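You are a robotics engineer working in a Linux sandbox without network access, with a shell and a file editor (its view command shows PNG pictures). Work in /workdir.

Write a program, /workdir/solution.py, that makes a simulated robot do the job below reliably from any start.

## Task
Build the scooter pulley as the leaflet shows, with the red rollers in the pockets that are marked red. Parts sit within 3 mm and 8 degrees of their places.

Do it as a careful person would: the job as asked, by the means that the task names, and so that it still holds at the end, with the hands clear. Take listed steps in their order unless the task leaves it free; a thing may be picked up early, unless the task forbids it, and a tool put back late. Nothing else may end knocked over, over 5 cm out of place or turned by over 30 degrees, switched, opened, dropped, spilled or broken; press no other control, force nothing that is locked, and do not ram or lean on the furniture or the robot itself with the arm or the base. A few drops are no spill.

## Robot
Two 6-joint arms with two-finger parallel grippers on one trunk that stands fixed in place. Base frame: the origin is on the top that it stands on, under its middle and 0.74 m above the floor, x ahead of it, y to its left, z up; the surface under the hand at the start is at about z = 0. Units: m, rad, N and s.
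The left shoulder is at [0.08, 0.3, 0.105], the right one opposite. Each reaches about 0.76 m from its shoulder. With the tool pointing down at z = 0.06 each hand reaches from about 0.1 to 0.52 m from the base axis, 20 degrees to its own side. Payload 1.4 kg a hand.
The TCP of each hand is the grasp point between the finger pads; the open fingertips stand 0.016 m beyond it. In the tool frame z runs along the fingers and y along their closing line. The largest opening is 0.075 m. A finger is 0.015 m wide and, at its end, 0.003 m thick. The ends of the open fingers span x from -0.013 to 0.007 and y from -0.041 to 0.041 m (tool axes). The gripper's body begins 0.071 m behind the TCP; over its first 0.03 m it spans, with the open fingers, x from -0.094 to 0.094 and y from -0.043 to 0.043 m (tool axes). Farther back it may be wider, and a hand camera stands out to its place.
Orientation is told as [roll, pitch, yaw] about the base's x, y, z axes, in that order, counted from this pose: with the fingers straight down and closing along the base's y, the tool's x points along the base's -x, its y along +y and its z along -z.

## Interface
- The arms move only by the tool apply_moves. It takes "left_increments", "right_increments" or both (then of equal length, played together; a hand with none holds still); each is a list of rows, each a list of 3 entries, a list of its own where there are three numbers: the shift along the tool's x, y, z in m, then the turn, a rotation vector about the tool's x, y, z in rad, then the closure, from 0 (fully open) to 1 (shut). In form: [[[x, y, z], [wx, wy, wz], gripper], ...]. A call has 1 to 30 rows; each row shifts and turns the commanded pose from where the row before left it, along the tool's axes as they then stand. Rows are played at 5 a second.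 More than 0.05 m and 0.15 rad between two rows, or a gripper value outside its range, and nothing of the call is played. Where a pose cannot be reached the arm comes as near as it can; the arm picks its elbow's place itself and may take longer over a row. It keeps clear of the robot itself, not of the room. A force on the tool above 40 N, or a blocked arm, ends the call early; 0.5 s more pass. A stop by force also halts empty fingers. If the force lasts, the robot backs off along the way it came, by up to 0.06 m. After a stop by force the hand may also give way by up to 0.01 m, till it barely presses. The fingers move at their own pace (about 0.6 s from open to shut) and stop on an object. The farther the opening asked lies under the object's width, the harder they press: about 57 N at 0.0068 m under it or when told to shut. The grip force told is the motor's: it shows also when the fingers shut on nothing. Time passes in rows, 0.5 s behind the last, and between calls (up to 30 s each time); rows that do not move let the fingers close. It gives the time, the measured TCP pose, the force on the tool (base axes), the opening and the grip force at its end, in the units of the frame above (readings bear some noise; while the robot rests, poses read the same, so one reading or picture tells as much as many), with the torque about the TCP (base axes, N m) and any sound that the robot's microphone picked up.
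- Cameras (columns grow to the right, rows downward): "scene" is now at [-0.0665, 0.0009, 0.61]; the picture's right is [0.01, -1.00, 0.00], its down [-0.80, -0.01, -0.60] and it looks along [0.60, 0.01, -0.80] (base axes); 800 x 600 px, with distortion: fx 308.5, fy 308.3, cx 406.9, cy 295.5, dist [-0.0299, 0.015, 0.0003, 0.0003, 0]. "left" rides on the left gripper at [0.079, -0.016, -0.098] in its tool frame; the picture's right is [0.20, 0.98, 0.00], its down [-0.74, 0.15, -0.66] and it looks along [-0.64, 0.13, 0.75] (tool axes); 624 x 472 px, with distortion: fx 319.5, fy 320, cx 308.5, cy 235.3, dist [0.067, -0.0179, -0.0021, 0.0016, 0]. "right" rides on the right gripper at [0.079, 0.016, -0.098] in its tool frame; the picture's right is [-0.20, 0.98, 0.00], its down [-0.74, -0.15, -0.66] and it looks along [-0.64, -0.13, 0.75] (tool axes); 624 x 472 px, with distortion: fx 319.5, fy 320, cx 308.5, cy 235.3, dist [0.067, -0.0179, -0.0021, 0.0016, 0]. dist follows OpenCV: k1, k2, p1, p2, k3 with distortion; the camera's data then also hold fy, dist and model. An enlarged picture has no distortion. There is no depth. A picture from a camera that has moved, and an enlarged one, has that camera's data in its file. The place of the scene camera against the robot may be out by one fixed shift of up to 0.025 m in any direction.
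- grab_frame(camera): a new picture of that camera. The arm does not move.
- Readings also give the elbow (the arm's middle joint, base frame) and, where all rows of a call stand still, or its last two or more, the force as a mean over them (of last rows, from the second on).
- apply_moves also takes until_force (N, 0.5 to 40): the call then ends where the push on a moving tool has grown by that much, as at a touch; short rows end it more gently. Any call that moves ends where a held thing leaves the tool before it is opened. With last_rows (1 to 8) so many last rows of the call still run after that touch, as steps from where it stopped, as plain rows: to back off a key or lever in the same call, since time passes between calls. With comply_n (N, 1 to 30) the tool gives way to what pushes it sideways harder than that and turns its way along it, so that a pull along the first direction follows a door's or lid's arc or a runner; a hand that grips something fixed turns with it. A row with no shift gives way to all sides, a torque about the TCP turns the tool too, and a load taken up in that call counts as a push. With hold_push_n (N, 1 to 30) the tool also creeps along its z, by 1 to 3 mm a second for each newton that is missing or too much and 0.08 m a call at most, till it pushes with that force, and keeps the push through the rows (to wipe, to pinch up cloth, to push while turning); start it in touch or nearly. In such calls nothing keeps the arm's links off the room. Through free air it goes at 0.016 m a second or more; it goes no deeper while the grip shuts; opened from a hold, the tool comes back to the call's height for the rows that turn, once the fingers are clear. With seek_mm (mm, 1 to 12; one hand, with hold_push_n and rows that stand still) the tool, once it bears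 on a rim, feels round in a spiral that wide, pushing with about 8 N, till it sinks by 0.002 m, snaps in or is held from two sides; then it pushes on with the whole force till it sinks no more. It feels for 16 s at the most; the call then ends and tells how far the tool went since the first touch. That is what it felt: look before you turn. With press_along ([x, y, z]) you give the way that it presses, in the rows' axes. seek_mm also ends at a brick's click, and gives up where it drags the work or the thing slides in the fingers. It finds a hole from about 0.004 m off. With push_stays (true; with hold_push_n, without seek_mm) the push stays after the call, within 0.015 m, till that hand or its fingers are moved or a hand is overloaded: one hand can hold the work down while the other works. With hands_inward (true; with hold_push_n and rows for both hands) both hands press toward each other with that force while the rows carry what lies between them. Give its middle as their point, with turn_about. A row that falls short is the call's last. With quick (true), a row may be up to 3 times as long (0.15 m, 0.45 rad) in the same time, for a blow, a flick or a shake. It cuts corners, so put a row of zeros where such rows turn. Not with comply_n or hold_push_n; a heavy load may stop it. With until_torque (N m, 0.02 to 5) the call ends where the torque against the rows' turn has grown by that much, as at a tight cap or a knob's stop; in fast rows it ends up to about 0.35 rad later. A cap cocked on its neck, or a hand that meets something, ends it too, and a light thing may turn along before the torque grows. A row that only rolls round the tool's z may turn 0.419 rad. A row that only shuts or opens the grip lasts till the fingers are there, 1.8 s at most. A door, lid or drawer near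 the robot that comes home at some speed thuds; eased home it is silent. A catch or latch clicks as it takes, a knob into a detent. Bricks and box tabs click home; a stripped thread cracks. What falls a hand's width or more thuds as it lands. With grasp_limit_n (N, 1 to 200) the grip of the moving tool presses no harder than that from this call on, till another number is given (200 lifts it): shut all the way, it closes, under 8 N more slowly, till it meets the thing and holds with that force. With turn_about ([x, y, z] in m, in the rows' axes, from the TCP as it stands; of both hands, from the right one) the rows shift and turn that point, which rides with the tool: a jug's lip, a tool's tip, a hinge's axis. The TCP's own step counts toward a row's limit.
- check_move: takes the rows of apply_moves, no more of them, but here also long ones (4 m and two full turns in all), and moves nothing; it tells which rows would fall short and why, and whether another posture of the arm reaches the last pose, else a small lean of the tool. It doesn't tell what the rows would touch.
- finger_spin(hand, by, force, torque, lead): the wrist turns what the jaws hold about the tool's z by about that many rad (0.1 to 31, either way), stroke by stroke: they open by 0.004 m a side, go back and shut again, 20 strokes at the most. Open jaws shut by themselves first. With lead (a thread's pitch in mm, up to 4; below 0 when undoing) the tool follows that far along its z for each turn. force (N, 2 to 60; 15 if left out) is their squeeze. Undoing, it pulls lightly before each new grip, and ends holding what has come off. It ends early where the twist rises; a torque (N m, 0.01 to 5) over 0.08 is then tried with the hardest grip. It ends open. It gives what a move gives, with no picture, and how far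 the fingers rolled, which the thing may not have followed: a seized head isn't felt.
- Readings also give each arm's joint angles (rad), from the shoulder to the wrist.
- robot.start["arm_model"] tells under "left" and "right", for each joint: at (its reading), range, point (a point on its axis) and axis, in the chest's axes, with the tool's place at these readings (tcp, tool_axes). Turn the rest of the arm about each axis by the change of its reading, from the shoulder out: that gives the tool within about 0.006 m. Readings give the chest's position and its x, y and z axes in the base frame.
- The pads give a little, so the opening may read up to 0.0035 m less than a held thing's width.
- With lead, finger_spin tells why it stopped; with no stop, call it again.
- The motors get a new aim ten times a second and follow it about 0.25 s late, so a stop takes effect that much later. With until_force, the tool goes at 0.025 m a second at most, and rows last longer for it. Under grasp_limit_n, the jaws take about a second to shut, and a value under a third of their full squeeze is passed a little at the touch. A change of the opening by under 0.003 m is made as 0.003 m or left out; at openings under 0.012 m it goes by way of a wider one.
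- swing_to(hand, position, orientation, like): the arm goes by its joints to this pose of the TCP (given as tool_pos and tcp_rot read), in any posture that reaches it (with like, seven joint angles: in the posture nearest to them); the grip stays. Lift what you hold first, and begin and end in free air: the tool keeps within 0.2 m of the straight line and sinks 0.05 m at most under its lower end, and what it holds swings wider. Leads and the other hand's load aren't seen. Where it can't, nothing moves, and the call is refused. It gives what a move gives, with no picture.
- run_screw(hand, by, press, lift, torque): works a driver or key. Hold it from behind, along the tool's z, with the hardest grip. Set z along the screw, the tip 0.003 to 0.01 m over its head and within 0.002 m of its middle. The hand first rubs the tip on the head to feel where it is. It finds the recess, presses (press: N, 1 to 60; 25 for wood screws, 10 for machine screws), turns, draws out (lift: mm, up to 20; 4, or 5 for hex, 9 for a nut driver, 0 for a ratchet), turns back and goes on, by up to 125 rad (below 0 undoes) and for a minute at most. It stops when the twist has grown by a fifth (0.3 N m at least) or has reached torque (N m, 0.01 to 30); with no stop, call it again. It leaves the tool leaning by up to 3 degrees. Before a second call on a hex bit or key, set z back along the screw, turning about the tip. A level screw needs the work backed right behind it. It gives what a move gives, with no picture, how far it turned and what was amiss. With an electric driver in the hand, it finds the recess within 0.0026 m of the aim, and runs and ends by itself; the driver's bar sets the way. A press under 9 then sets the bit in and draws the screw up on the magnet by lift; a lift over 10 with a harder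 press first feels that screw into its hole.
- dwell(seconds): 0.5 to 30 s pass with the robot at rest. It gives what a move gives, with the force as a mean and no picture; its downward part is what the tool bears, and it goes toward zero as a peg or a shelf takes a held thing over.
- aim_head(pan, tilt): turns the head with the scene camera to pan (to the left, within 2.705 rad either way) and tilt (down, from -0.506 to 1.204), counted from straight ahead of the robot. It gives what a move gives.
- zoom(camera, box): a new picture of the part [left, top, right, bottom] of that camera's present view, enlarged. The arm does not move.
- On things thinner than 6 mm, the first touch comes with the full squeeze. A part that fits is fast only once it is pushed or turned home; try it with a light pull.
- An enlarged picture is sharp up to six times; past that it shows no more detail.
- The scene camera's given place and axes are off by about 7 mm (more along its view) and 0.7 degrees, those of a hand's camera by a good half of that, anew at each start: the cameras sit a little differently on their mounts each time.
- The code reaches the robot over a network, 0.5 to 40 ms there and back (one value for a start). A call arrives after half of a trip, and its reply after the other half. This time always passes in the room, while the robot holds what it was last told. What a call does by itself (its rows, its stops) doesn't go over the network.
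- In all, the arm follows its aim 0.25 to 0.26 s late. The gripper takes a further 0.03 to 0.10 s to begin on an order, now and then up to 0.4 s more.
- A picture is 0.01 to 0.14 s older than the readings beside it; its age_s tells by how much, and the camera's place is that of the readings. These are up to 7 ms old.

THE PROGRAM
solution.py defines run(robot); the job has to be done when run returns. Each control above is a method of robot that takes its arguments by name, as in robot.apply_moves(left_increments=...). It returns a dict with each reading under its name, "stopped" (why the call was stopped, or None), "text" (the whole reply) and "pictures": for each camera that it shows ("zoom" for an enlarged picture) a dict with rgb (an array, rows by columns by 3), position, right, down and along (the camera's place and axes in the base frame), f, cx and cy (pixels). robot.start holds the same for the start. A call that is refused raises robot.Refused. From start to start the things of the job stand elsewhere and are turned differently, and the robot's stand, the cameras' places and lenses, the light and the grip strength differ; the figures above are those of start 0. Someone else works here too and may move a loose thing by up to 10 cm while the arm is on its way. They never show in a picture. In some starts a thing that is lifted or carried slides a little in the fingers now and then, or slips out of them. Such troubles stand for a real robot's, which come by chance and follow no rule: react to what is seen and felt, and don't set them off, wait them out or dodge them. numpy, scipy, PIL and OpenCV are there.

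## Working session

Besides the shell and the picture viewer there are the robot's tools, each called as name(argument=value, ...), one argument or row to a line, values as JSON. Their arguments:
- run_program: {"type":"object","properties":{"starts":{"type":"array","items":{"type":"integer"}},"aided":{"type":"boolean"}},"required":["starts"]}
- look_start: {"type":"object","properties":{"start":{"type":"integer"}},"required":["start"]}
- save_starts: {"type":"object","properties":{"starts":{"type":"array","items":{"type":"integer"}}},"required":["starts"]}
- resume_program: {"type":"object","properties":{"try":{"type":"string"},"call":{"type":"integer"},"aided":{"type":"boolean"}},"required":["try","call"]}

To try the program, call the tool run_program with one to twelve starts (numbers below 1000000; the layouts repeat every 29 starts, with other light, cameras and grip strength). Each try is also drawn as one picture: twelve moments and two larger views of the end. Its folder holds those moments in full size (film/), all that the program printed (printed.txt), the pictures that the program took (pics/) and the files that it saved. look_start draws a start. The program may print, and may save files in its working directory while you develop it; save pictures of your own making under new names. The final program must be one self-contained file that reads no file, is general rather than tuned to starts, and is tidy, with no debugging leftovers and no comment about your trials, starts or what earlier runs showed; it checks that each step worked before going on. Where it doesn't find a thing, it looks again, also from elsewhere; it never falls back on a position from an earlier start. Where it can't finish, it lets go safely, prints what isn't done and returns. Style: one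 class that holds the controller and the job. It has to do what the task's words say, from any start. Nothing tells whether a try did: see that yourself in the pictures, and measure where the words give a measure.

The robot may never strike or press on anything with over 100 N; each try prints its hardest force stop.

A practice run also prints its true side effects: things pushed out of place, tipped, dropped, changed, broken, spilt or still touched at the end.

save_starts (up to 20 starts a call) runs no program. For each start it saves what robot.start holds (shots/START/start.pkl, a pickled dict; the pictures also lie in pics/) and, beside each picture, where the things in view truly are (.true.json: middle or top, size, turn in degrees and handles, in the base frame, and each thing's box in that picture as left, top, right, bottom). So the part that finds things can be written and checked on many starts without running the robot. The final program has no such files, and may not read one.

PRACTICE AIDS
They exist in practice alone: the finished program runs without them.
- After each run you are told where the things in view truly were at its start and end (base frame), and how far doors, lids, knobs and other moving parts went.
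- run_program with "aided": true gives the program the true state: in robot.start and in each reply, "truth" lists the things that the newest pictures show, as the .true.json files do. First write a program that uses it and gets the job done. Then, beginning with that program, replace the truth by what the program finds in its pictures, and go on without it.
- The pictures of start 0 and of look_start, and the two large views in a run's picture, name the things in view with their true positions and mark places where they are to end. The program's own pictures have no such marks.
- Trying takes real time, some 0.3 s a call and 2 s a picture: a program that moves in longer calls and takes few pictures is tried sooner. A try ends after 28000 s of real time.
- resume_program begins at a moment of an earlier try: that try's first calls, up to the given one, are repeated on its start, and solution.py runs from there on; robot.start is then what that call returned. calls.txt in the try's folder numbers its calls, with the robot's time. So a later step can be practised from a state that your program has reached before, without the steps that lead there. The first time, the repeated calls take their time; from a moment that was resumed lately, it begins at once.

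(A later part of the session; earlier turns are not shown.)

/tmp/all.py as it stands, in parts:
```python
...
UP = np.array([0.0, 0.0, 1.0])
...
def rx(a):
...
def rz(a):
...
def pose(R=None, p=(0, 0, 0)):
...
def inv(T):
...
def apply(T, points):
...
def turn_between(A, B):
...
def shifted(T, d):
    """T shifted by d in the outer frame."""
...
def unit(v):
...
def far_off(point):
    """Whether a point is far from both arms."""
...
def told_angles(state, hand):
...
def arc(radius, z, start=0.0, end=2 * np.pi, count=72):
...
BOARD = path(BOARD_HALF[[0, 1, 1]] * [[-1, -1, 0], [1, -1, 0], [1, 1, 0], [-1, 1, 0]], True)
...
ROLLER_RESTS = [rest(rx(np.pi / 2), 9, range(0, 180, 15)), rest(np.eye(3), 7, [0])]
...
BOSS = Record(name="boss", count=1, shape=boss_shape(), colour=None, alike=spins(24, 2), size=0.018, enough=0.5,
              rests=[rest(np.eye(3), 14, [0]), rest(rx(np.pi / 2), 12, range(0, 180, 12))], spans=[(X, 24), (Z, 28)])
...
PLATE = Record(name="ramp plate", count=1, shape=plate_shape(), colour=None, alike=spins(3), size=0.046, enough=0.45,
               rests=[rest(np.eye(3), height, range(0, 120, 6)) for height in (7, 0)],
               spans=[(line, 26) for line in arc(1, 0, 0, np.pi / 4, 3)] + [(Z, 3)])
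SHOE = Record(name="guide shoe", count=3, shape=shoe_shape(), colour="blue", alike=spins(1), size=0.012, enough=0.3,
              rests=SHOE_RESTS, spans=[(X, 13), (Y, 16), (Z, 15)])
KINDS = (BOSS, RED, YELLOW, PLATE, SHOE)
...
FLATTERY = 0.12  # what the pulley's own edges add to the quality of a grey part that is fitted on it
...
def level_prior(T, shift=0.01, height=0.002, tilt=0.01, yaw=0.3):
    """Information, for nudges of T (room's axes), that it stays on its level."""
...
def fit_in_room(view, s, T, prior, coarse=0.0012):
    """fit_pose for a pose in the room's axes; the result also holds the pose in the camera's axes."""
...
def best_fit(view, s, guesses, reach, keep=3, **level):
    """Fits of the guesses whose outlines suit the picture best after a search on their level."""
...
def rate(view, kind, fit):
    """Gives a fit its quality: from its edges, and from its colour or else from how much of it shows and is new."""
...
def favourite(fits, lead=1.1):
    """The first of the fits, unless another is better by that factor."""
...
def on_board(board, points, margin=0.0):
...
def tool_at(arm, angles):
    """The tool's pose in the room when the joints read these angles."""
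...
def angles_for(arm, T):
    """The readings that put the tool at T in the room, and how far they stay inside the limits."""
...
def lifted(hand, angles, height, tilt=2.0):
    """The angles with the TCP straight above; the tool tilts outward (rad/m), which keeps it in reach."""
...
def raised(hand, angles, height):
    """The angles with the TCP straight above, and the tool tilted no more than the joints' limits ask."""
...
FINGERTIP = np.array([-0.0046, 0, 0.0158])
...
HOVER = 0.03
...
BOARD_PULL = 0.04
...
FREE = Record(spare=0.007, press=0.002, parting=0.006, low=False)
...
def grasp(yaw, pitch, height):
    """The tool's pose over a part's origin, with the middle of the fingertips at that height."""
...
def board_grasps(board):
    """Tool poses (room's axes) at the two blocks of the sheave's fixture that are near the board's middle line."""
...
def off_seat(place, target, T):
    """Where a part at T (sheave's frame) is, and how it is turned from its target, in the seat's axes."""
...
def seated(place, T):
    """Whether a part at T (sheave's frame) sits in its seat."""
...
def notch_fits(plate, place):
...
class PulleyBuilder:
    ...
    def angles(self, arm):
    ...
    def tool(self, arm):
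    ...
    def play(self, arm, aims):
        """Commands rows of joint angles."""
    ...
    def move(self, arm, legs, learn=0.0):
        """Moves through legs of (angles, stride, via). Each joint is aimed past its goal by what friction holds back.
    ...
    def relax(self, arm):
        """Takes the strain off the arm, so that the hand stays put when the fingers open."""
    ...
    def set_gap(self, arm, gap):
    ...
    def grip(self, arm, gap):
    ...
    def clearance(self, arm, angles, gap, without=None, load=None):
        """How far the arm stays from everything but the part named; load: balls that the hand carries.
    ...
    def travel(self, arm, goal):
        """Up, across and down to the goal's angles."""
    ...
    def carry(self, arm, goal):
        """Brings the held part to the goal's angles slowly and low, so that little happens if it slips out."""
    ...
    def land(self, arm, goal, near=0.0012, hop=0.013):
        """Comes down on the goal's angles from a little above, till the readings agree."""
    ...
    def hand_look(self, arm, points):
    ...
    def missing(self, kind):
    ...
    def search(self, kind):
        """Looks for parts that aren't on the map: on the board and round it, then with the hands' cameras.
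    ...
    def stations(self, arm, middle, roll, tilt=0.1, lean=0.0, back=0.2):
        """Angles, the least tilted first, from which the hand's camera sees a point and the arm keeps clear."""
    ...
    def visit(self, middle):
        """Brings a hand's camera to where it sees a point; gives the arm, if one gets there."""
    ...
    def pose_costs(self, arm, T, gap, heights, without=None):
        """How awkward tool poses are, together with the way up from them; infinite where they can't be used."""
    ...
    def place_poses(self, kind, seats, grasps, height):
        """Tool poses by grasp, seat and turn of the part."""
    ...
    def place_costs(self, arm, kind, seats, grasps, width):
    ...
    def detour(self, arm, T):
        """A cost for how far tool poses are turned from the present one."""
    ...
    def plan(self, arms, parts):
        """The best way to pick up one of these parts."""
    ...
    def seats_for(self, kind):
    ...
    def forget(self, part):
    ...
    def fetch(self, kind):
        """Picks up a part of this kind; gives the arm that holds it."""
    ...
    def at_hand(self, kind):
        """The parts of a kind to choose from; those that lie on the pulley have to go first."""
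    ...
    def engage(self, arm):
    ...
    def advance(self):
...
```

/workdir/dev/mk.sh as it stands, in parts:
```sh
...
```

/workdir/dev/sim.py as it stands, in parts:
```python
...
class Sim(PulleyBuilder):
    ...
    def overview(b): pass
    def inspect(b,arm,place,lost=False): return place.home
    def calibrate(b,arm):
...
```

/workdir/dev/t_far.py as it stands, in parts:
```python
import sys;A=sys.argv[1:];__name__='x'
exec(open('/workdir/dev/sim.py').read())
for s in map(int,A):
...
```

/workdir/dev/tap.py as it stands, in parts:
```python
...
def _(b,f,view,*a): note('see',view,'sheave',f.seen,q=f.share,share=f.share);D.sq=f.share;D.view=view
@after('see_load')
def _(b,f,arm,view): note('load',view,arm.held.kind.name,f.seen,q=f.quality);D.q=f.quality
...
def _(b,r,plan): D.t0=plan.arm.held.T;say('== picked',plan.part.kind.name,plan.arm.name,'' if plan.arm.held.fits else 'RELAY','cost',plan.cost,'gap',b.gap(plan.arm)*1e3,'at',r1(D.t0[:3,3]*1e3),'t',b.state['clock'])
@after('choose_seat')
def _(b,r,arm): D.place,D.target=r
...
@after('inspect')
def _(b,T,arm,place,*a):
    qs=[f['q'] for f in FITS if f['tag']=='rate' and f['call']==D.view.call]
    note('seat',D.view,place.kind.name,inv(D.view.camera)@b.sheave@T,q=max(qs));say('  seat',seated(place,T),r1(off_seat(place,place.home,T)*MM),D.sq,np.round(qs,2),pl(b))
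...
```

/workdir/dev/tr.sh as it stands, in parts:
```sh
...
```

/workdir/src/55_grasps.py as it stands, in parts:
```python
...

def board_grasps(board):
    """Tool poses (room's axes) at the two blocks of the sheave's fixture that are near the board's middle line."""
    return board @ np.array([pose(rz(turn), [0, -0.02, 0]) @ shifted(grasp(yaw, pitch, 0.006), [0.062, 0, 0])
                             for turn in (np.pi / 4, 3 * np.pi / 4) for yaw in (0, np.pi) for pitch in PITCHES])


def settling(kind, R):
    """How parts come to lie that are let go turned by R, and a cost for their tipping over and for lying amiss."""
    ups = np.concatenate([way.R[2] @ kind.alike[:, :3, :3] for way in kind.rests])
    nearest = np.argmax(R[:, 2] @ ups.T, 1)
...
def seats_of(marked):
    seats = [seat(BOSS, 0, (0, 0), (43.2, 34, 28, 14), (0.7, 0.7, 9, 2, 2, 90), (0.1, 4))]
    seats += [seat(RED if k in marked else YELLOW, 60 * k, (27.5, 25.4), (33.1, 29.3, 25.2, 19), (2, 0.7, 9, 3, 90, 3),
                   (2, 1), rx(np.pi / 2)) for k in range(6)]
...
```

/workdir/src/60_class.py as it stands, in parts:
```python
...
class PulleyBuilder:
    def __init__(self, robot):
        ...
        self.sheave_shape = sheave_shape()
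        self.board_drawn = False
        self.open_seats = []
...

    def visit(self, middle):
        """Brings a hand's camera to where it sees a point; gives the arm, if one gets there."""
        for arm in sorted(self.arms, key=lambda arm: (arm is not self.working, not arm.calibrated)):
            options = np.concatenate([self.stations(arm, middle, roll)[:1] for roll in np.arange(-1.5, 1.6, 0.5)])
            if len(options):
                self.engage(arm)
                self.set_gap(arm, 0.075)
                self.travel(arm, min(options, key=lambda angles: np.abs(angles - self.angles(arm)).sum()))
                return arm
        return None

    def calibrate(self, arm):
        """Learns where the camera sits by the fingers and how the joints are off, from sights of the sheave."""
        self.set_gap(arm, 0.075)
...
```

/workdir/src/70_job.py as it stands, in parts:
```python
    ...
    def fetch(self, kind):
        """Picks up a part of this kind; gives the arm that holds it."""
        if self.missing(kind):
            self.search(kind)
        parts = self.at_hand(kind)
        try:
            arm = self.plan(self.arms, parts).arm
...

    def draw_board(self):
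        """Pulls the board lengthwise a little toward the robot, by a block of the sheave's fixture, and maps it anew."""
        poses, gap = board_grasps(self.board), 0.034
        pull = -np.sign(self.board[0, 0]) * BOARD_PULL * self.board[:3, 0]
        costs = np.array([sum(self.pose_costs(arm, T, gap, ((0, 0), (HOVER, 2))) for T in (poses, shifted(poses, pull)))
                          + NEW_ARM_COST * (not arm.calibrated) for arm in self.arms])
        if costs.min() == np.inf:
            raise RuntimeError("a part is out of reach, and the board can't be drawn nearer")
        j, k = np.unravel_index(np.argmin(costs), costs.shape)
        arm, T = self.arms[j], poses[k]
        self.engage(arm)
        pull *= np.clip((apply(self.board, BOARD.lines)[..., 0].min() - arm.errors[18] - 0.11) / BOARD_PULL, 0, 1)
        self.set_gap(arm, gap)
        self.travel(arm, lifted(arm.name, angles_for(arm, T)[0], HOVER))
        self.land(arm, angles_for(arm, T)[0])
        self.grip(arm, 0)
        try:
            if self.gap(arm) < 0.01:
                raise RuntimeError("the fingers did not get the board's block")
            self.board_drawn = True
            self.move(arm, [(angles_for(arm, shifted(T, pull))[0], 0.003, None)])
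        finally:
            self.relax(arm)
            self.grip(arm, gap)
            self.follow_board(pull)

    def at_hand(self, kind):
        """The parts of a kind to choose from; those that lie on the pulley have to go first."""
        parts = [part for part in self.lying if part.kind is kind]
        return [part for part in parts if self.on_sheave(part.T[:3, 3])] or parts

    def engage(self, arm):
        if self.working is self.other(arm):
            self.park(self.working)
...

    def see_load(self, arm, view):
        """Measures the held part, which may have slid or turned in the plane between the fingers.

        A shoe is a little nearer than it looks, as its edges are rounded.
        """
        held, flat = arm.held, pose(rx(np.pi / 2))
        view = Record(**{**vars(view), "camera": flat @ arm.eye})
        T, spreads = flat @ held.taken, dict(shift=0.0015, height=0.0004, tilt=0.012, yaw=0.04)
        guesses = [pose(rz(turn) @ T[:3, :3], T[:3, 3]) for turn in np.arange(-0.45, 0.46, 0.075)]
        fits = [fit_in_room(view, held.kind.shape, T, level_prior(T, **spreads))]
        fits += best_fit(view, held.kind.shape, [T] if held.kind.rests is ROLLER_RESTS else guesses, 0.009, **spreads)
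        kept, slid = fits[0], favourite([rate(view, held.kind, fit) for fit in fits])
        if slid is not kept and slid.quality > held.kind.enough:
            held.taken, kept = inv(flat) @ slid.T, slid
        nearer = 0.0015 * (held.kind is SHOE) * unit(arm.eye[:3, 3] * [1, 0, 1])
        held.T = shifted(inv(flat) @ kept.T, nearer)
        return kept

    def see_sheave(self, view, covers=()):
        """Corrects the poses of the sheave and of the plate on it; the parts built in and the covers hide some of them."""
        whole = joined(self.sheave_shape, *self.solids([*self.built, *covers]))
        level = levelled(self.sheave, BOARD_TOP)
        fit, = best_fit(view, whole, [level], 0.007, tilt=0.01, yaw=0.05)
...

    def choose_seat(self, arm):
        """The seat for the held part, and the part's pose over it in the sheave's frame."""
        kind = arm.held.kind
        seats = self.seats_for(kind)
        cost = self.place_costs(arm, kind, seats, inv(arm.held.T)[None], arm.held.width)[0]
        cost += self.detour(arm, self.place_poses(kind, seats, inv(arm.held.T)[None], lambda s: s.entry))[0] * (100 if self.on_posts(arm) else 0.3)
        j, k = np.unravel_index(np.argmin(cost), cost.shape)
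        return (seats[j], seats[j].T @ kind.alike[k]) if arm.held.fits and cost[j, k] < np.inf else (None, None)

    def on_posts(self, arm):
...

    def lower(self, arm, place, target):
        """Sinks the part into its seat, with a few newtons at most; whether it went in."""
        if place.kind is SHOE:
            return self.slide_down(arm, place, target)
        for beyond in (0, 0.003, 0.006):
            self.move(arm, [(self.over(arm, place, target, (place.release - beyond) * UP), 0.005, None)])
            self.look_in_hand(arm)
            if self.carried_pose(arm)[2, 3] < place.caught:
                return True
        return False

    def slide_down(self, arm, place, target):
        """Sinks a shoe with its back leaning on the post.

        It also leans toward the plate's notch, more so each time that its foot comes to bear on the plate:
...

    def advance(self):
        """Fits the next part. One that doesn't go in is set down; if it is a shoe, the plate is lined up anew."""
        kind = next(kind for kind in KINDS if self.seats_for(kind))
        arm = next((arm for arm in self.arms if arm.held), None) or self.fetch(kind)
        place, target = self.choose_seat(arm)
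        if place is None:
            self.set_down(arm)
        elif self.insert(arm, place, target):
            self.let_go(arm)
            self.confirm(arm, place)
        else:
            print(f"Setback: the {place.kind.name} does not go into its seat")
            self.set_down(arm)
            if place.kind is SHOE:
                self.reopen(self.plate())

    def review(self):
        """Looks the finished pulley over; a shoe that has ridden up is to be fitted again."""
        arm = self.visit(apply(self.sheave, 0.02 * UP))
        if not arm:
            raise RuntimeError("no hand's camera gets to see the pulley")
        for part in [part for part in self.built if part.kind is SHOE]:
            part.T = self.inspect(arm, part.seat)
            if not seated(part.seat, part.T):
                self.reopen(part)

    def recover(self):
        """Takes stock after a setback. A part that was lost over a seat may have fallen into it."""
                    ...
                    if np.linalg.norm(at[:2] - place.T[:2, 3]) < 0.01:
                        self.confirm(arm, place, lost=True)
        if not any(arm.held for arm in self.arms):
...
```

```bash
cd /workdir && sed -i -E "s/(put|sub)\('([0-9]+)'/\1(\2/" /tmp/e.py && PYTHONPATH=dev python /tmp/e.py && cat > /tmp/e.py <<'E'
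from ed import *
put(70,'see_load','''    def see_load(self, arm, view):
        """Measures the held part, which may have slid or turned in the plane between the fingers.

        The plate may also have spun on its hub. A shoe is a little nearer than it looks, as its edges are rounded.
        """
        def fit_from(T):
            return rate(view, kind, fit_in_room(view, kind.shape, T, level_prior(T, **spreads)))

        held, kind, flat = arm.held, arm.held.kind, pose(rx(np.pi / 2))
        view = Record(**{**vars(view), "camera": flat @ arm.eye})
        T, spreads = flat @ held.taken, dict(shift=0.0015, height=0.0004, tilt=0.012, yaw=0.04)
        turns = [0] if kind.rests is ROLLER_RESTS else np.arange(-0.45, 0.46, 0.075)
        slid = best_fit(view, kind.shape, [pose(rz(turn) @ T[:3, :3], T[:3, 3]) for turn in turns], 0.009, **spreads)
        kept = fit_from(T)
        best = favourite([kept] + [fit for fit in slid if rate(view, kind, fit).quality > kind.enough])
        if kind is PLATE:
            best = favourite([best] + [fit_from(best.T @ pose(rz(spin))) for spin in (-0.1, -0.05, 0.05, 0.1)], 1.03)
        if best is not kept or kind is PLATE and turn_between(best.T, T) > 0.04:
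            held.taken = inv(flat) @ best.T
        held.T = shifted(inv(flat) @ best.T, 0.0015 * (kind is SHOE) * unit(arm.eye[:3, 3] * [1, 0, 1]))
        return best
''')
put(70,'inspect','''    def inspect(self, arm, place, unsure=False):
        """The pose, in the sheave's frame, of the part at this seat; None if none is to be seen there."""
        kind = place.kind
        view = self.hand_look(arm, apply(self.sheave, np.r_[arc(0.056, 0.02, count=12), arc(0.053, 0.048, count=12)]))
        self.see_sheave(view, [Record(kind=kind, T=place.home)])
        home = self.sheave @ place.home
        spreads = dict(shift=place.play[0], height=place.play[1], tilt=0.003 if kind is BOSS else 0.03, yaw=0.05)
        guesses = [shifted(home, height * UP) for height in np.arange(0, place.entry - place.home[2, 3] + 0.002, 0.002)]
        fits = [fit_in_room(view, kind.shape, home, level_prior(home, **spreads))]
        fit = favourite([rate(view, kind, fit) for fit in fits + best_fit(view, kind.shape, guesses, 0.005, **spreads)])
        if fit.quality - FLATTERY * (unsure and not kind.colour) < 0.9 * kind.enough:
            return None
        return inv(self.sheave) @ fit.T
''')
put(70,'choose_seat','''    def choose_seat(self, arm):
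        """The seat for the held part, and the part's pose over it in the sheave's frame: None if it can't get there."""
        kind, grasps = arm.held.kind, inv(arm.held.T)[None]
        seats = self.seats_for(kind)
        cost = self.place_costs(arm, kind, seats, grasps, arm.held.width)[0]
        detours = self.detour(arm, self.place_poses(kind, seats, grasps, lambda s: s.entry))[0]
        j, k = np.unravel_index(np.argmin(detours if self.on_posts(arm) else cost + 0.3 * detours), cost.shape)
        return seats[j], seats[j].T @ kind.alike[k] if arm.held.fits and cost[j, k] < np.inf else None
''')
put(70,'lower','''    def lower(self, arm, place, target):
        """Sinks the part into its seat, with a few newtons at most; whether it went in.

        Slanting fingers may come to bear on the sheave first, so a part that was pushed on may stand a little higher.
        """
        if place.kind is SHOE:
            return self.slide_down(arm, place, target)
        for beyond in (0, 0.003, 0.006):
            self.move(arm, [(self.over(arm, place, target, (place.release - beyond) * UP), 0.005, None)])
            self.look_in_hand(arm)
            if self.carried_pose(arm)[2, 3] < place.caught + min(beyond, 0.001):
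                return True
        return False
''')
sub(55,'(33.1, 29.3, 25.2, 19)','(33.1, 29.2, 25.2, 19)')
put(70,'insert','''    def thread(self, arm, place, target):
        """Lines the plate's notches up over the posts, and brings it down between them."""
        for _ in range(4):
            self.land(arm, raised(arm.name, self.over(arm, place, target, place.entry * UP), 0.019), hop=0.008)
            self.look_in_hand(arm)
            miss = off_seat(place, target, self.carried_pose(arm))
            if np.hypot(*miss[:2]) + PLATE.size * abs(miss[5]) < 0.0025:
                break
        self.move(arm, [(self.over(arm, place, target, (place.entry + 0.003) * UP), 0.005, None)])

    def insert(self, arm, place, target):
        """Lines the held part up just over its seat till the picture agrees, and sinks it in; whether that worked."""
        plate, entry, pushes = place.kind is PLATE, place.entry * UP, 0
        if not self.on_posts(arm):
            self.carry(arm, raised(arm.name, self.over(arm, place, target, entry), 0.027 if plate else 0.014))
        self.look_in_hand(arm)
        if plate and not self.on_posts(arm):
            self.thread(arm, place, target)
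        for attempt in range(14):
            self.land(arm, self.over(arm, place, target, entry), 0.0004 + 0.7 * place.slack[1], 0.007 if plate else 0.013)
            self.look_in_hand(arm)
            miss = off_seat(place, target, shifted(self.carried_pose(arm), -entry))
            if (np.abs(miss) < place.slack * (1 + attempt / 10)).all():
                if plate or self.lower(arm, place, target):
                    return True
                pushes += 1
            if pushes == (3 if place.kind is SHOE else 5):
                break
        return False
''')
put(70,'confirm','''    def confirm(self, arm, place, unsure=False):
        """Counts the part as built in where it sits in its seat; else it is to be picked up again."""
        self.grip(arm, 0.07)
        T = self.inspect(arm, place, unsure)
        if T is None:
            raise RuntimeError(f"the {place.kind.name} is not at its seat")
        if seated(place, T) and (place.kind is not PLATE or all(notch_fits(T, s) for s in self.seats_for(SHOE))):
            self.count_in(place, T)
        else:
            self.lying.append(Record(kind=place.kind, T=self.sheave @ T))

    def found_seated(self, kind):
        """Takes a better look at a small part that seems to lie just off a seat; whether it sits in it after all."""
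        for part in self.at_hand(kind) if kind is not PLATE else []:
            for place in self.seats_for(kind):
                home = (self.sheave @ place.home)[:3, 3]
                arm = np.linalg.norm(part.T[:3, 3] - home) < 0.012 and self.visit(home)
                T = self.inspect(arm, place, unsure=True) if arm else None
                if T is not None and seated(place, T):
                    self.forget(part)
                    self.count_in(place, T)
                    return True
        return False

    def count_in(self, place, T):
        self.open_seats = [other for other in self.open_seats if other is not place]
        self.built.append(Record(kind=place.kind, T=T, seat=place))
''')
put(70,'advance','''    def advance(self):
        """Fits the next part. One that doesn't go in is set down; if it is a shoe, the plate is lined up anew."""
        kind = next(kind for kind in KINDS if self.seats_for(kind))
        arm = next((arm for arm in self.arms if arm.held), None)
        if not arm:
            if self.missing(kind):
                self.search(kind)
            if self.found_seated(kind):
                return
            arm = self.fetch(kind)
        place, target = self.choose_seat(arm)
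        if target is not None and self.insert(arm, place, target) or self.on_posts(arm):
            self.let_go(arm)
            self.confirm(arm, place)
            return
        self.set_down(arm)
        if target is not None:
            print(f"Setback: the {place.kind.name} does not go into its seat")
            if place.kind is SHOE:
                self.reopen(self.plate())
''')
put(70,'review','''    def review(self):
        """Looks the finished pulley over; a shoe that has ridden up is to be fitted again."""
        arm = self.visit(apply(self.sheave, 0.02 * UP))
        if not arm:
            raise RuntimeError("no hand's camera gets to see the pulley")
        for part in [part for part in self.built if part.kind is SHOE]:
            T = self.inspect(arm, part.seat)
            part.T = part.T if T is None else T
            if T is None or not seated(part.seat, T):
                self.reopen(part)
''')
sub(70,'self.confirm(arm, place, lost=True)','self.confirm(arm, place, unsure=True)')
sub(70,'''        if self.missing(kind):
            self.search(kind)
        parts = self.at_hand(kind)
''','''        parts = self.at_hand(kind)
''')
E
PYTHONPATH=dev python /tmp/e.py; python dev/ed.py fetch
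```

```text
    def fetch(self, kind):
        """Picks up a part of this kind; gives the arm that holds it."""
        parts = self.at_hand(kind)
        try:
            arm = self.plan(self.arms, parts).arm
        except RuntimeError:
            middle = parts[0].T[:3, 3]
            if far_off(middle) and on_board(self.board, middle) and not self.board_drawn:
                self.draw_board()
                return self.fetch(kind)
            arm = self.visit(middle)
            if arm:
                self.sight(arm, parts[0])
            arm = self.plan(self.arms, parts).arm
        self.engage(arm)
        self.pick(self.plan([arm], parts))
        return arm
```

```bash
cd /workdir && cat > /tmp/e.py <<'E'
from ed import *
put(70,'fetch','''    def fetch(self, kind):
        """Picks up a part of this kind, unless it proves to be seated or the board has to come nearer first."""
        if self.missing(kind):
            self.search(kind)
        if self.found_seated(kind):
            return
        parts = self.at_hand(kind)
        try:
            arm = self.plan(self.arms, parts).arm
        except RuntimeError:
            middle = parts[0].T[:3, 3]
            if far_off(middle) and on_board(self.board, middle) and self.board_slack > BOARD_PULL / 2:
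                self.draw_board()
                return
            arm = self.visit(middle)
            if arm:
                self.sight(arm, parts[0])
            arm = self.plan(self.arms, parts).arm
        self.engage(arm)
        self.pick(self.plan([arm], parts))
''')
put(70,'advance','''    def build_in(self, arm):
        """Fits the held part. One that doesn't go in is set down; if it is a shoe, the plate is to be lined up anew."""
        place, target = self.choose_seat(arm)
        if target is not None and self.insert(arm, place, target) or self.on_posts(arm):
            self.let_go(arm)
            self.confirm(arm, place)
            return
        self.set_down(arm)
        if target is not None:
            print(f"Setback: the {place.kind.name} does not go into its seat")
            if place.kind is SHOE:
                self.reopen(self.plate())

    def advance(self):
        """Takes the leaflet's next step."""
        if not any(arm.held for arm in self.arms):
            self.fetch(next(kind for kind in KINDS if self.seats_for(kind)))
        for arm in self.arms:
            if arm.held:
                self.build_in(arm)
''')
put(70,'draw_board','''    def draw_board(self):
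        """Pulls the board a little nearer, by a block of the sheave's fixture, and maps it anew."""
        poses, way = board_grasps(self.board)
        gap, pull = 0.036, self.board_slack * way
        costs = np.array([sum(self.pose_costs(arm, T, gap, ((0, 0), (HOVER, 2))) for T in (poses, shifted(poses, pull)))
                          + 10 * np.abs(angles_for(arm, poses)[0][:, 4]) for arm in self.arms])
        if costs.min() == np.inf or apply(shifted(self.board, pull), BOARD.lines)[..., 0].min() < 0.1:
            raise RuntimeError("a part is out of reach, and the board can't be drawn nearer")
        j, k = np.unravel_index(np.argmin(costs), costs.shape)
        arm, before = self.arms[j], self.board[:3, 3]
        self.engage(arm)
        self.set_gap(arm, gap)
        self.travel(arm, lifted(arm.name, angles_for(arm, poses[k])[0], HOVER))
        self.land(arm, angles_for(arm, poses[k])[0])
        self.grip(arm, 0)
        try:
            self.haul(arm, way, self.board_slack)
        finally:
            self.relax(arm)
            self.grip(arm, gap)
            self.follow_board(pull)
            self.board_slack -= np.linalg.norm(self.board[:3, 3] - before)

    def haul(self, arm, way, length):
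        """Draws what the fingers hold along by nearly this length; the soft arm has to be aimed well ahead of it."""
        start = self.tool(arm)
        for ahead in np.arange(length, length + 0.05, 0.005):
            if self.gap(arm) < 0.01:
                raise RuntimeError("the fingers have no hold of the board")
            self.move(arm, [(angles_for(arm, shifted(start, ahead * way))[0], 0.003, None)])
            if (apply(self.tool(arm), FINGERTIP) - apply(start, FINGERTIP)) @ way > length - 0.003:
                return
''')
put(55,'board_grasps','''def board_grasps(board):
    """Tool poses (room's axes) at the near front block of the sheave's fixture, and the way to pull it.

    The hand lies low and in line with the pull, as its wrist is too soft to pull crosswise.
    """
    block = max((board @ pose(rz(turn), [0, -0.02, 0]) for turn in (np.pi / 4, 3 * np.pi / 4)), key=lambda T: T[0, 0])
    poses = [shifted(grasp(0, pitch, 0.009), [-0.06, 0, 0]) for pitch in np.radians(range(50, 60, 3))]
    return block @ np.array(poses), -block[:3, 0]
''')
sub(60,'self.board_drawn = False','self.board_slack = BOARD_PULL')
put(60,'visit','''    def visit(self, middle):
        """Brings a hand's camera to where it looks down on a point; gives the arm, if one gets there."""
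        for arm in sorted(self.arms, key=lambda arm: (arm is not self.working, not arm.calibrated)):
            options = np.concatenate([self.stations(arm, middle, roll)[:1] for roll in np.linspace(-1.8, 1.8, 9)])
            if len(options):
                self.engage(arm)
                steepness = unit((tool_at(arm, options) @ arm.eye)[:, :3, 3] - middle)[:, 2]
                cost = np.abs(options - self.angles(arm)).sum(1) + 20 * (0.8 - steepness).clip(0)
                self.set_gap(arm, 0.075)
                self.travel(arm, options[np.argmin(cost)])
                return arm
        return None
''')
sub('/workdir/dev/tap.py','''def _(b,T,arm,place,*a):
''','''def _(b,T,arm,place,*a,**k):
    if T is None: return say('  seat None')
''')
sub('/workdir/dev/sim.py','lost=False','unsure=False')
open('/workdir/dev/tap.py','a').write('''_haul=PulleyBuilder.haul
def haul(b,arm,way,length):
    p=apply(b.tool(arm),FINGERTIP);n=len(LOG)
    try: _haul(b,arm,way,length)
    finally:
        for e in LOG[n-1:]: say('  haul',r1((apply(tool_at(arm,told_angles(e['r'],arm.name)),FINGERTIP)-p)*1e3),e['r'][arm.name+'_contact_force'],e['r'][arm.name+'_finger_gap']*1e3)
PulleyBuilder.haul=haul
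@after('found_seated')
def _(b,r,kind):
    if r: print('found seated')
''')
E
PYTHONPATH=dev python /tmp/e.py; ls shots; sh dev/mk.sh; timeout 550 python dev/sim.py 0 1 27 25 1 0
```

```text
0
1
10
11
12
13
14
15
16
17
18
19
2
20
21
22
23
24
25
26
27
28
3
30
4
5
54
56
6
7
8
9
27 26s clr-2 cal1 boR0.6 reR0.8 reR0.6 X cal1 re0.6 X ye>3.3s11 (0.42,-0.05) yeR0.5 ye>6.3s22 (0.53,-0.15) X yeR0.7 X Setback: a part is out of reach, and the board can't be draw Stopped: a part is out of reach, and the board can't be draw
25 32s clr-2 cal1 boR0.5 reR0.5 reR0.6 X cal1 re0.7 yeR*6.8 (0.42,-0.14) yeR0.6 yeR>3.5s10 (0.39,-0.08) yeR0.6 X yeR>7.9s29 (0.35,-0.07) ye1.6 raR4.7 X gu3.2 guR*4.5 (0.42,-0.14) guR0.9 guR*4.5 (0.41,-0.12) guR0.8 X
1 39s clr-2 cal1 boR0.5 reR0.7 reR0.6 X cal1 re0.6 X yeR*6.8 (0.41,-0.08) yeR0.6 ye>4.5s12 (0.45,-0.15) X yeR0.4 X ye>10.7s38 (0.39,-0.11) ye0.6 raR_4.5 (0.38,-0.11) raR0.5 guR1.4 guR*4.5 (0.39,-0.08) guR0.8 guR*6.9 (0.41,-0.08) guR0.6 X
0 14s clr2 cal1 bo0.6 re0.6 re0.5 re0.6 ye0.5 ye0.5 ye0.6 ra0.5 gu0.4 gu1.1 cal1 guR0.8
```

```bash
cd /workdir && cat > /tmp/g.py <<'E'
__name__='x'
exec(open('/workdir/dev/sim.py').read())
for s in (27,25,1):
    st,things=shot(s);r=Fake(st);b=Sim(r);r.b=b;b.setup(things,np.random.default_rng(0),0)
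    poses,way=board_grasps(b.board);print(s,way,poses[:,:3,3],poses[0,:3,2])
    for arm in b.arms:
        a,room=angles_for(arm,poses);print(np.degrees(a).round(),room,b.clearance(arm,a,.036))
E
python /tmp/g.py
```

```text
27 [-0.7071  0.7071 -0.    ] [[ 0.498  -0.01    0.0377]
 [ 0.4985 -0.0105  0.0372]
 [ 0.499  -0.011   0.0366]
 [ 0.4995 -0.0115  0.0361]] [-0.5417  0.5417 -0.6428]
[[-37.  86. -76.  40.   6.  -5.]
 [-38.  87. -76.  42.   6.  -5.]
 [-38.  88. -76.  44.   6.  -4.]
 [-38.  89. -76.  46.   6.  -4.]] [-5.9501 -6.1457 -6.3285 -6.4979] [-0.0416 -0.0427 -0.0417 -0.039 ]
[[ 18.  83. -76.  21.  43. -52.]
 [ 18.  84. -76.  23.  45. -49.]
 [ 17.  85. -76.  25.  47. -47.]
 [ 17.  86. -76.  28.  49. -44.]] [-1.9833 -2.0937 -2.2075 -2.3246] [-0.0277 -0.0311 -0.0351 -0.0389]
25 [-0.6691  0.7431 -0.    ] [[ 0.457  -0.0242  0.0377]
 [ 0.4575 -0.0248  0.0372]
 [ 0.4579 -0.0253  0.0366]
 [ 0.4584 -0.0257  0.0361]] [-0.5126  0.5693 -0.6428]
[[-41.  86. -76.  40.   5.  -4.]
 [-41.  87. -76.  42.   5.  -4.]
 [-41.  88. -76.  44.   6.  -4.]
 [-41.  89. -76.  46.   6.  -3.]] [-5.1866 -5.3752 -5.5516 -5.7152] [-0.0415 -0.0425 -0.0414 -0.0386]
[[ 18.  82. -76.  20.  44. -55.]
 [ 17.  84. -76.  22.  47. -53.]
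 [ 17.  85. -76.  24.  49. -50.]
 [ 17.  86. -76.  26.  51. -47.]] [-0.6315 -0.7247 -0.8226 -0.9252] [-0.0395 -0.042  -0.0444 -0.0466]
1 [-0.6947  0.7193 -0.    ] [[ 0.471  -0.0224  0.0377]
 [ 0.4715 -0.0229  0.0372]
 [ 0.472  -0.0234  0.0366]
 [ 0.4724 -0.0239  0.0361]] [-0.5321  0.551  -0.6428]
[[-40.  86. -76.  40.   5.  -4.]
 [-40.  87. -76.  42.   5.  -4.]
 [-40.  88. -76.  44.   5.  -3.]
 [-40.  89. -76.  46.   5.  -3.]] [-5.5086 -5.7003 -5.8795 -6.0457] [-0.0412 -0.0422 -0.0411 -0.0384]
[[ 18.  83. -76.  21.  43. -52.]
 [ 17.  84. -76.  23.  46. -50.]
 [ 17.  85. -76.  25.  48. -48.]
 [ 17.  86. -76.  27.  50. -45.]] [-1.1427 -1.2448 -1.3506 -1.4601] [-0.0451 -0.045  -0.0443 -0.0428]
```

```bash
cd /workdir && PYTHONPATH=dev python -c "
from ed import *
sub(55,'grasp(0, pitch, 0.009), [-0.06, 0, 0]) for pitch in np.radians(range(50, 60, 3))','grasp(0, -pitch, 0.009), [-0.06, 0, 0]) for pitch in np.radians([50, 52, 54])')"; python /tmp/g.py | grep -v '^ *\[ *[0-9]' ; timeout 550 python dev/sim.py 0 1 27
```

```text
27 [-0.7071  0.7071 -0.    ] [[0.4809 0.0071 0.0306]
[[ -32.   27.   16.  -92.  -10.   -8.]
 [ -32.   26.   18.  -96.  -10.   -8.]
 [ -32.   26.   21. -100.  -10.   -8.]] [1.2057 1.1622 1.1205] [ 0.0026 -0.0028 -0.0081]
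[[ 47.  74. -76.   4. -50. -93.]
25 [-0.6691  0.7431 -0.    ] [[ 0.4408 -0.0062  0.0306]
[[ -36.   22.   23.  -94.   -9.   -7.]
 [ -36.   22.   25.  -98.   -9.   -7.]
 [ -36.   21.   28. -102.  -10.   -7.]] [1.0842 1.0425 1.0023] [ 0.0026 -0.0028 -0.0081]
[[  49.   58.  -43.   -6.  -49. -101.]
1 [-0.6947  0.7193 -0.    ] [[ 0.4542 -0.005   0.0306]
[[ -36.   24.   20.  -94.   -8.   -7.]
 [ -36.   23.   23.  -97.   -8.   -6.]
 [ -35.   23.   25. -101.   -9.   -6.]] [1.1292 1.0868 1.0459] [ 0.0026 -0.0028 -0.0081]
[[ 48.  58. -45.  -8. -50. -97.]
27 47s clr-4 cal1 boR0.6 reR0.8 reR0.6 X cal1 re0.6 X ye>3.3s11 (0.42,-0.05) yeR0.5 ye>6.3s22 (0.53,-0.15) X yeR0.7 X HIT-4@0/2l:fetch>draw_board>draw_board>grip HIT-4@0/21l:draw_board>draw_board>haul>move DRAWl[-28.  28.  -0.] ye>8.6s32 (0.40,-0.06) ye0.7 raR_3.9 (0.28,-0.07) raR0.5 guR0.7 gu0.6 guR*6.4 (0.44,-0.10) X guR0.5 X
```

```bash
cd /workdir && PYTHONPATH=dev python -c "
from ed import *
sub(55,'np.radians([50, 52, 54])','np.radians([45, 47])')"; sh dev/mk.sh
```

```text
(no output)
```

run_program(
  starts=[27,56,25,1,30],
  aided=true,
)

```text
start 27: the program ran to its end; ended at 855 s after 409 calls; force stops 0; side effects: none; picture: runs/029_start27/film.png
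truly, at the start (base frame, m): red roller middle [0.409, 0.02, 0.024], turned -90.0 degrees; yellow roller middle [0.659, 0.019, 0.024], turned -90.0 degrees; red roller middle [0.354, 0.02, 0.024], turned -90.0 degrees; yellow roller middle [0.714, 0.018, 0.024], turned -90.0 degrees; red roller middle [0.299, 0.02, 0.024], turned -90.0 degrees; yellow roller middle [0.769, 0.018, 0.024], turned -90.0 degrees; pulley boss middle [0.348, -0.186, 0.029], turned 110.0 degrees; ramp plate middle [0.768, -0.102, 0.03], turned 180.0 degrees; guide shoe middle [0.385, -0.104, 0.023], turned -39.0 degrees; guide shoe middle [0.602, -0.196, 0.023], turned 142.0 degrees; guide shoe middle [0.22, -0.061, 0.023], turned 56.0 degrees; leaflet middle [0.536, -0.323, 0.133], turned 180.0 degrees; pulley board middle [0.534, -0.066, 0.015], turned 180.0 degrees; pulley sheave middle [0.534, -0.046, 0.037], turned 180.0 degrees
truly, at the end (base frame, m): red roller middle [0.545, -0.069, 0.034], turned -62.0 degrees; yellow roller middle [0.52, -0.068, 0.034], turned 58.0 degrees; red roller middle [0.508, -0.046, 0.034], turned 178.0 degrees; yellow roller middle [0.522, -0.024, 0.034], turned -63.0 degrees; red roller middle [0.548, -0.024, 0.034], turned 58.0 degrees; yellow roller middle [0.769, 0.018, 0.024], turned -90.0 degrees; pulley boss middle [0.534, -0.046, 0.029], turned -76.0 degrees; ramp plate middle [0.769, -0.102, 0.03], turned 180.0 degrees; guide shoe middle [0.385, -0.104, 0.023], turned -39.0 degrees; guide shoe middle [0.603, -0.196, 0.023], turned 142.0 degrees; guide shoe middle [0.22, -0.061, 0.023], turned 56.0 degrees; leaflet middle [0.536, -0.323, 0.133], turned 180.0 degrees; pulley board middle [0.534, -0.066, 0.015], turned 180.0 degrees;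 pulley sheave middle [0.534, -0.046, 0.037], turned 178.0 degrees
[58] found seated
[277] drew board [-28.5,28.1,-0.0] now [534.0,-40.0] -179.63
[277] Setback: the fingers have no hold of the board
[299] drew board [-28.4,28.1,-0.0] now [534.0,-40.0] -179.63
[299] Setback: the fingers have no hold of the board
[321] drew board [-28.4,28.0,-0.0] now [534.1,-40.0] -179.63
[321] Setback: the fingers have no hold of the board
[343] drew board [-28.4,28.0,-0.0] now [534.1,-40.0] -179.63
[343] Setback: the fingers have no hold of the board
[365] drew board [-28.4,28.0,-0.0] now [534.1,-40.0] -179.63
[365] Setback: the fingers have no hold of the board
[387] drew board [-28.4,28.0,-0.0] now [534.1,-40.0] -179.63
[387] Setback: the fingers have no hold of the board
[409] drew board [-28.3,28.0,-0.0] now [534.1,-40.1] -179.63
[409] Setback: the fingers have no hold of the board
[409] Stopped: the fingers have no hold of the board
[409] Not done: yellow roller, ramp plate, guide shoe, guide shoe, guide shoe

start 56: the program ran to its end; ended at 1140 s after 610 calls; force stops 0; side effects: none; picture: runs/029_start56/film.png
truly, at the start (base frame, m): red roller middle [0.409, 0.02, 0.024], turned -90.0 degrees; yellow roller middle [0.659, 0.019, 0.024], turned -90.0 degrees; red roller middle [0.354, 0.02, 0.024], turned -90.0 degrees; yellow roller middle [0.714, 0.018, 0.024], turned -90.0 degrees; red roller middle [0.299, 0.02, 0.024], turned -90.0 degrees; yellow roller middle [0.769, 0.018, 0.024], turned -90.0 degrees; pulley boss middle [0.348, -0.186, 0.029], turned 110.0 degrees; ramp plate middle [0.768, -0.102, 0.03], turned 180.0 degrees; guide shoe middle [0.385, -0.104, 0.023], turned -39.0 degrees; guide shoe middle [0.602, -0.196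, 0.023], turned 142.0 degrees; guide shoe middle [0.22, -0.061, 0.023], turned 56.0 degrees; leaflet middle [0.536, -0.323, 0.133], turned 180.0 degrees; pulley board middle [0.534, -0.066, 0.015], turned 180.0 degrees; pulley sheave middle [0.534, -0.046, 0.037], turned 180.0 degrees
truly, at the end (base frame, m): yellow roller middle [0.486, -0.036, 0.034], turned 40.0 degrees; yellow roller middle [0.502, 0.007, 0.034], turned 100.0 degrees; pulley boss middle [0.506, -0.019, 0.029], turned 73.0 degrees; ramp plate middle [0.506, -0.018, 0.051], turned 40.0 degrees; guide shoe middle [0.466, -0.026, 0.049], turned -170.0 degrees; guide shoe middle [0.532, -0.05, 0.049], turned -50.0 degrees; guide shoe middle [0.52, 0.019, 0.049], turned 70.0 degrees; leaflet middle [0.536, -0.323, 0.133], turned 180.0 degrees; pulley board middle [0.506, -0.039, 0.015], turned 180.0 degrees; pulley sheave middle [0.506, -0.019, 0.037], turned 160.0 degrees
[75] Setback: the boss is no longer where it was seen
[199] found seated
[260] Setback: a move ended early: stopped in row 2 (left hand): the held thing left the tool; the commanded p
[335] drew board [-28.0,28.5,-0.0] now [483.0,-40.2] 179.37
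[349] Setback: the fingers did not get the yellow roller
[389] Setback: the yellow roller can't be brought to its seat as it is held
[607] The pulley is built.

start 25: the program ran to its end; ended at 898 s after 500 calls; force stops 0; side effects: none; picture: runs/029_start25/film.png
truly, at the start (base frame, m): red roller middle [0.371, 0.01, 0.024], turned -93.0 degrees; yellow roller middle [0.62, -0.005, 0.024], turned -93.0 degrees; red roller middle [0.316, 0.013, 0.024], turned -93.0 degrees; yellow roller middle [0.675, -0.008, 0.024], turned -93.0 degrees; red roller middle [0.261, 0.017, 0.024], turned -93.0 degrees; yellow roller middle [0.73, -0.011, 0.024], turned -93.0 degrees; pulley boss middle [0.358, -0.123, 0.029], turned 92.0 degrees; ramp plate middle [0.723, -0.131, 0.03], turned 177.0 degrees; guide shoe middle [0.467, -0.169, 0.023], turned -2.0 degrees; guide shoe middle [0.375, -0.027, 0.023], turned 5.0 degrees; guide shoe middle [0.216, -0.051, 0.023], turned 65.0 degrees; leaflet middle [0.482, -0.347, 0.133], turned 179.0 degrees; pulley board middle [0.49, -0.082, 0.015], turned 177.0 degrees; pulley sheave middle [0.492, -0.062, 0.037], turned 177.0 degrees
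truly, at the end (base frame, m): yellow roller middle [0.479, -0.085, 0.034], turned 60.0 degrees; red roller middle [0.466, -0.063, 0.034], turned 179.0 degrees; yellow roller middle [0.479, -0.041, 0.034], turned 121.0 degrees; pulley boss middle [0.492, -0.062, 0.029], turned -55.0 degrees; ramp plate middle [0.492, -0.063, 0.051], turned 60.0 degrees; guide shoe middle [0.527, -0.083, 0.049], turned -30.0 degrees; guide shoe middle [0.457, -0.083, 0.049], turned -150.0 degrees; guide shoe middle [0.491, -0.022, 0.049], turned 91.0 degrees; leaflet middle [0.482, -0.347, 0.133], turned 179.0 degrees; pulley board middle [0.49, -0.082, 0.015], turned 177.0 degrees; pulley sheave middle [0.492, -0.063, 0.037], turned -180.0 degrees
[401] Setback: the guide shoe is no longer where it was seen
[498] The pulley is built.

start 1: the program ran to its end; ended at 1323 s after 811 calls; force stops 0; side effects: none; picture: runs/029_start1/film.png
truly, at the start (base frame, m): red roller middle [0.383, 0.01, 0.024], turned -91.0 degrees; yellow roller middle [0.633, 0.004, 0.024], turned -91.0 degrees; red roller middle [0.328, 0.011, 0.024], turned -91.0 degrees; yellow roller middle [0.688, 0.002, 0.024], turned -91.0 degrees; red roller middle [0.273, 0.012, 0.024], turned -91.0 degrees; yellow roller middle [0.743, 0.001, 0.024], turned -91.0 degrees; pulley boss middle [0.363, -0.131, 0.029], turned -87.0 degrees; ramp plate middle [0.74, -0.119, 0.03], turned 179.0 degrees; guide shoe middle [0.381, -0.204, 0.023], turned -97.0 degrees; guide shoe middle [0.622, -0.139, 0.023], turned 145.0 degrees; guide shoe middle [0.2, -0.093, 0.023], turned 52.0 degrees; leaflet middle [0.526, -0.333, 0.133], turned 179.0 degrees; pulley board middle [0.506,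 -0.079, 0.015], turned 179.0 degrees; pulley sheave middle [0.507, -0.059, 0.037], turned 179.0 degrees
truly, at the end (base frame, m): yellow roller middle [0.495, -0.081, 0.034], turned 59.0 degrees; yellow roller middle [0.534, -0.059, 0.034], turned 0.0 degrees; red roller middle [0.483, -0.059, 0.034], turned -180.0 degrees; pulley boss middle [0.508, -0.059, 0.029], turned -100.0 degrees; ramp plate middle [0.508, -0.059, 0.051], turned 179.0 degrees; guide shoe middle [0.508, -0.019, 0.049], turned 89.0 degrees; guide shoe middle [0.543, -0.08, 0.049], turned -30.0 degrees; guide shoe middle [0.473, -0.079, 0.049], turned -150.0 degrees; leaflet middle [0.526, -0.333, 0.133], turned 179.0 degrees; pulley board middle [0.507, -0.079, 0.015], turned 179.0 degrees; pulley sheave middle [0.508, -0.059, 0.037], turned 180.0 degrees
[678] Setback: the guide shoe does not go into its seat
[741] Setback: the guide shoe does not go into its seat
[809] The pulley is built.

start 30: the program ran to its end; ended at 498 s after 279 calls; force stops 0; side effects: none; picture: runs/029_start30/film.png
truly, at the start (base frame, m): red roller middle [0.383, 0.01, 0.024], turned -91.0 degrees; yellow roller middle [0.633, 0.004, 0.024], turned -91.0 degrees; red roller middle [0.328, 0.011, 0.024], turned -91.0 degrees; yellow roller middle [0.688, 0.002, 0.024], turned -91.0 degrees; red roller middle [0.273, 0.012, 0.024], turned -91.0 degrees; yellow roller middle [0.743, 0.001, 0.024], turned -91.0 degrees; pulley boss middle [0.363, -0.131, 0.029], turned -87.0 degrees; ramp plate middle [0.74, -0.119, 0.03], turned 179.0 degrees; guide shoe middle [0.381, -0.204, 0.023], turned -97.0 degrees; guide shoe middle [0.622, -0.139, 0.023], turned 145.0 degrees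; guide shoe middle [0.2, -0.093, 0.023], turned 52.0 degrees; leaflet middle [0.526, -0.333, 0.133], turned 179.0 degrees; pulley board middle [0.506, -0.079, 0.015], turned 179.0 degrees; pulley sheave middle [0.507, -0.059, 0.037], turned 179.0 degrees
truly, at the end (base frame, m): red roller middle [0.52, -0.037, 0.034], turned 58.0 degrees; yellow roller middle [0.492, -0.082, 0.041], turned 8.0 degrees; red roller middle [0.519, -0.081, 0.034], turned -62.0 degrees; yellow roller middle [0.688, 0.002, 0.024], turned -91.0 degrees; red roller middle [0.48, -0.058, 0.034], turned -2.0 degrees; yellow roller middle [0.743, 0.001, 0.024], turned -91.0 degrees; pulley boss middle [0.506, -0.059, 0.029], turned -140.0 degrees; ramp plate middle [0.74, -0.119, 0.03], turned 179.0 degrees; guide shoe middle [0.381, -0.204, 0.023], turned -97.0 degrees; guide shoe middle [0.622, -0.139, 0.023], turned 145.0 degrees; guide shoe middle [0.2, -0.093, 0.023], turned 52.0 degrees; leaflet middle [0.526, -0.333, 0.133], turned 179.0 degrees; pulley board middle [0.506, -0.079, 0.015], turned 179.0 degrees; pulley sheave middle [0.507, -0.059, 0.037], turned 179.0 degrees
[168] Setback: the fingers did not get the yellow roller
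[185] Setback: the fingers did not get the yellow roller
[199] Setback: the fingers did not get the yellow roller
[216] Setback: the fingers did not get the yellow roller
[231] Setback: the fingers did not get the yellow roller
[277] Stopped: a part does not stay in its seat
[277] Not done: yellow roller, yellow roller, yellow roller, ramp plate, guide shoe, guide shoe, guide shoe
```

```bash
cd /workdir
grep haul runs/029_start27/trace.txt | head -8; grep haul runs/029_start56/trace.txt; sh dev/tr.sh 29 30 120 280 | cut -c1-130 | grep -v noskim
```

```text
[267]   haul [0.0,0.0,0.0] [-2.1, 1.5, 4.5] 0.0
[289]   haul [0.0,0.0,0.0] [-0.7, 0.9, 2.0] 0.0
[311]   haul [0.0,0.0,0.0] [-1.7, 1.5, 2.8] 0.0
[333]   haul [0.0,0.0,0.0] [-0.6, 0.0, 3.1] 0.0
[355]   haul [0.0,0.0,0.0] [-1.2, 0.5, 2.4] 0.0
[377]   haul [0.0,0.0,0.0] [-3.4, 2.4, 4.3] 0.0
[399]   haul [0.0,0.0,0.0] [-0.9, 1.5, 2.2] 0.0
[325]   haul [0.0,0.0,0.0] [-1.0, 1.8, 3.8] 19.7
[325]   haul [-8.6,11.3,1.1] [11.0, -10.2, -7.8] 19.7
[325]   haul [-12.3,14.8,2.0] [11.0, -11.3, -8.9] 19.7
[325]   haul [-17.6,19.8,1.3] [10.9, -10.8, -8.3] 19.7
[325]   haul [-21.3,24.1,0.9] [10.9, -9.8, -9.5] 19.7
[325]   haul [-27.0,30.0,0.9] [8.9, -10.5, -8.1] 19.7
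[130] sight red0.91[-35.0,188.1,6.5]/90
[132] == picked red roller left  cost 0.52 gap 13.0 at [-3.4,0.0,14.3] t 220.6
[135]   miss [0.7,-1.9,49.7,0.6,0.6,-0.5] q 0.65 0.64 held [-1.4,0.3,-0.5,0.0,0.0,0.0]  
[137]   miss [-2.3,3.4,30.8,-0.3,0.2,0.4] q 0.61 0.71 held [-1.0,0.1,-0.9,0.0,0.0,0.0]  
[142]   miss [1.2,-1.0,35.0,-0.1,-0.0,-0.3] q 0.62 0.87 held [-1.5,0.3,-0.4,0.1,0.0,0.0]  
[145]   miss [-0.2,0.8,33.2,0.3,0.2,0.0] q 0.62 0.71 held [-1.5,0.2,-0.3,0.0,0.0,0.1]  
[147]   miss [1.7,0.4,29.3,0.5,-0.6,0.0] q 0.62 0.79 held [-0.8,0.1,-1.2,0.0,-0.0,0.0]  
[149]   miss [2.2,0.3,29.3,0.5,-0.9,0.0] q 0.63 0.75 held [-0.8,0.1,-1.1,0.0,-0.0,0.0]  
[149]   lower True [2.2,0.3,29.3,0.5,-0.9,0.0] [-1.1, -0.2, 0.0]
[154]   seat True [-2.2,0.2,19.2,-0.4,-0.0,-1.5] 0.64 [0.63 0.59 0.6  0.21] 
[162] sight yel0.64[114.6,-74.3,11.1]/90
[168] Setback: the fingers did not get the yellow roller
[173] survey ram0.75 yel0.84 yel0.83 yel0.81 gui0.75 gui0.73 gui0.69
[177] sight yel0.65[114.9,-73.9,10.8]/90
[185] Setback: the fingers did not get the yellow roller
[190] survey ram0.75 yel0.84 yel0.84 yel0.83 gui0.77 gui0.73 gui0.59
[194] sight yel0.65[114.2,-74.9,11.6]/90
[199] Setback: the fingers did not get the yellow roller
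[204] survey ram0.75 yel0.84 yel0.83 yel0.83 gui0.77 gui0.73 gui0.59
[208] sight yel0.64[114.4,-74.9,10.9]/90
[216] Setback: the fingers did not get the yellow roller
[221] survey ram0.75 yel0.82 yel0.82 yel0.82 gui0.77 gui0.72 gui0.59
[225] sight yel0.66[114.7,-74.6,11.1]/90
[231] Setback: the fingers did not get the yellow roller
[236] survey ram0.75 yel0.83 yel0.83 yel0.82 gui0.76 gui0.72 gui0.60
[240] sight yel0.65[114.5,-74.3,11.9]/90
[245] == picked yellow roller right RELAY cost 6.7 gap 16.2 at [-2.8,0.0,14.7] t 437.6
[257] sight yel0.91[-27.9,91.5,6.7]/90
[260] == picked yellow roller right  cost 0.58 gap 13.0 at [-3.8,0.0,14.6] t 468.4
[263]   miss [-0.8,0.6,45.2,-0.5,-0.0,-0.2] q 0.79 0.56 held [0.3,0.0,-0.9,-0.2,0.0,-0.1]  
[268]   miss [-1.9,0.5,29.7,-0.1,-0.5,-0.1] q 0.79 0.52 held [0.1,-0.0,-0.8,-0.2,0.0,0.0]  
[270]   miss [-2.7,2.3,29.8,0.4,0.6,0.4] q 0.78 0.54 held [-0.2,-0.1,-0.4,-0.2,0.0,-0.1]  
[272]   miss [-2.5,2.2,29.9,0.7,1.0,0.4] q 0.78 0.55 held [0.0,-0.0,-0.5,-0.1,0.0,-0.1]  
[272]   lower True [-2.5,2.2,29.9,0.7,1.0,0.4] [2.1, 1.6, 2.9]
[277]   seat False [-3.3,-4.3,19.4,-0.5,-0.0,-3.1] 0.75 [0.21 0.29 0.26 0.26] 
[277] Stopped: a part does not stay in its seat
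[277] Not done: yellow roller, yellow roller, yellow roller, ramp plate, guide shoe, guide shoe, guide shoe
```

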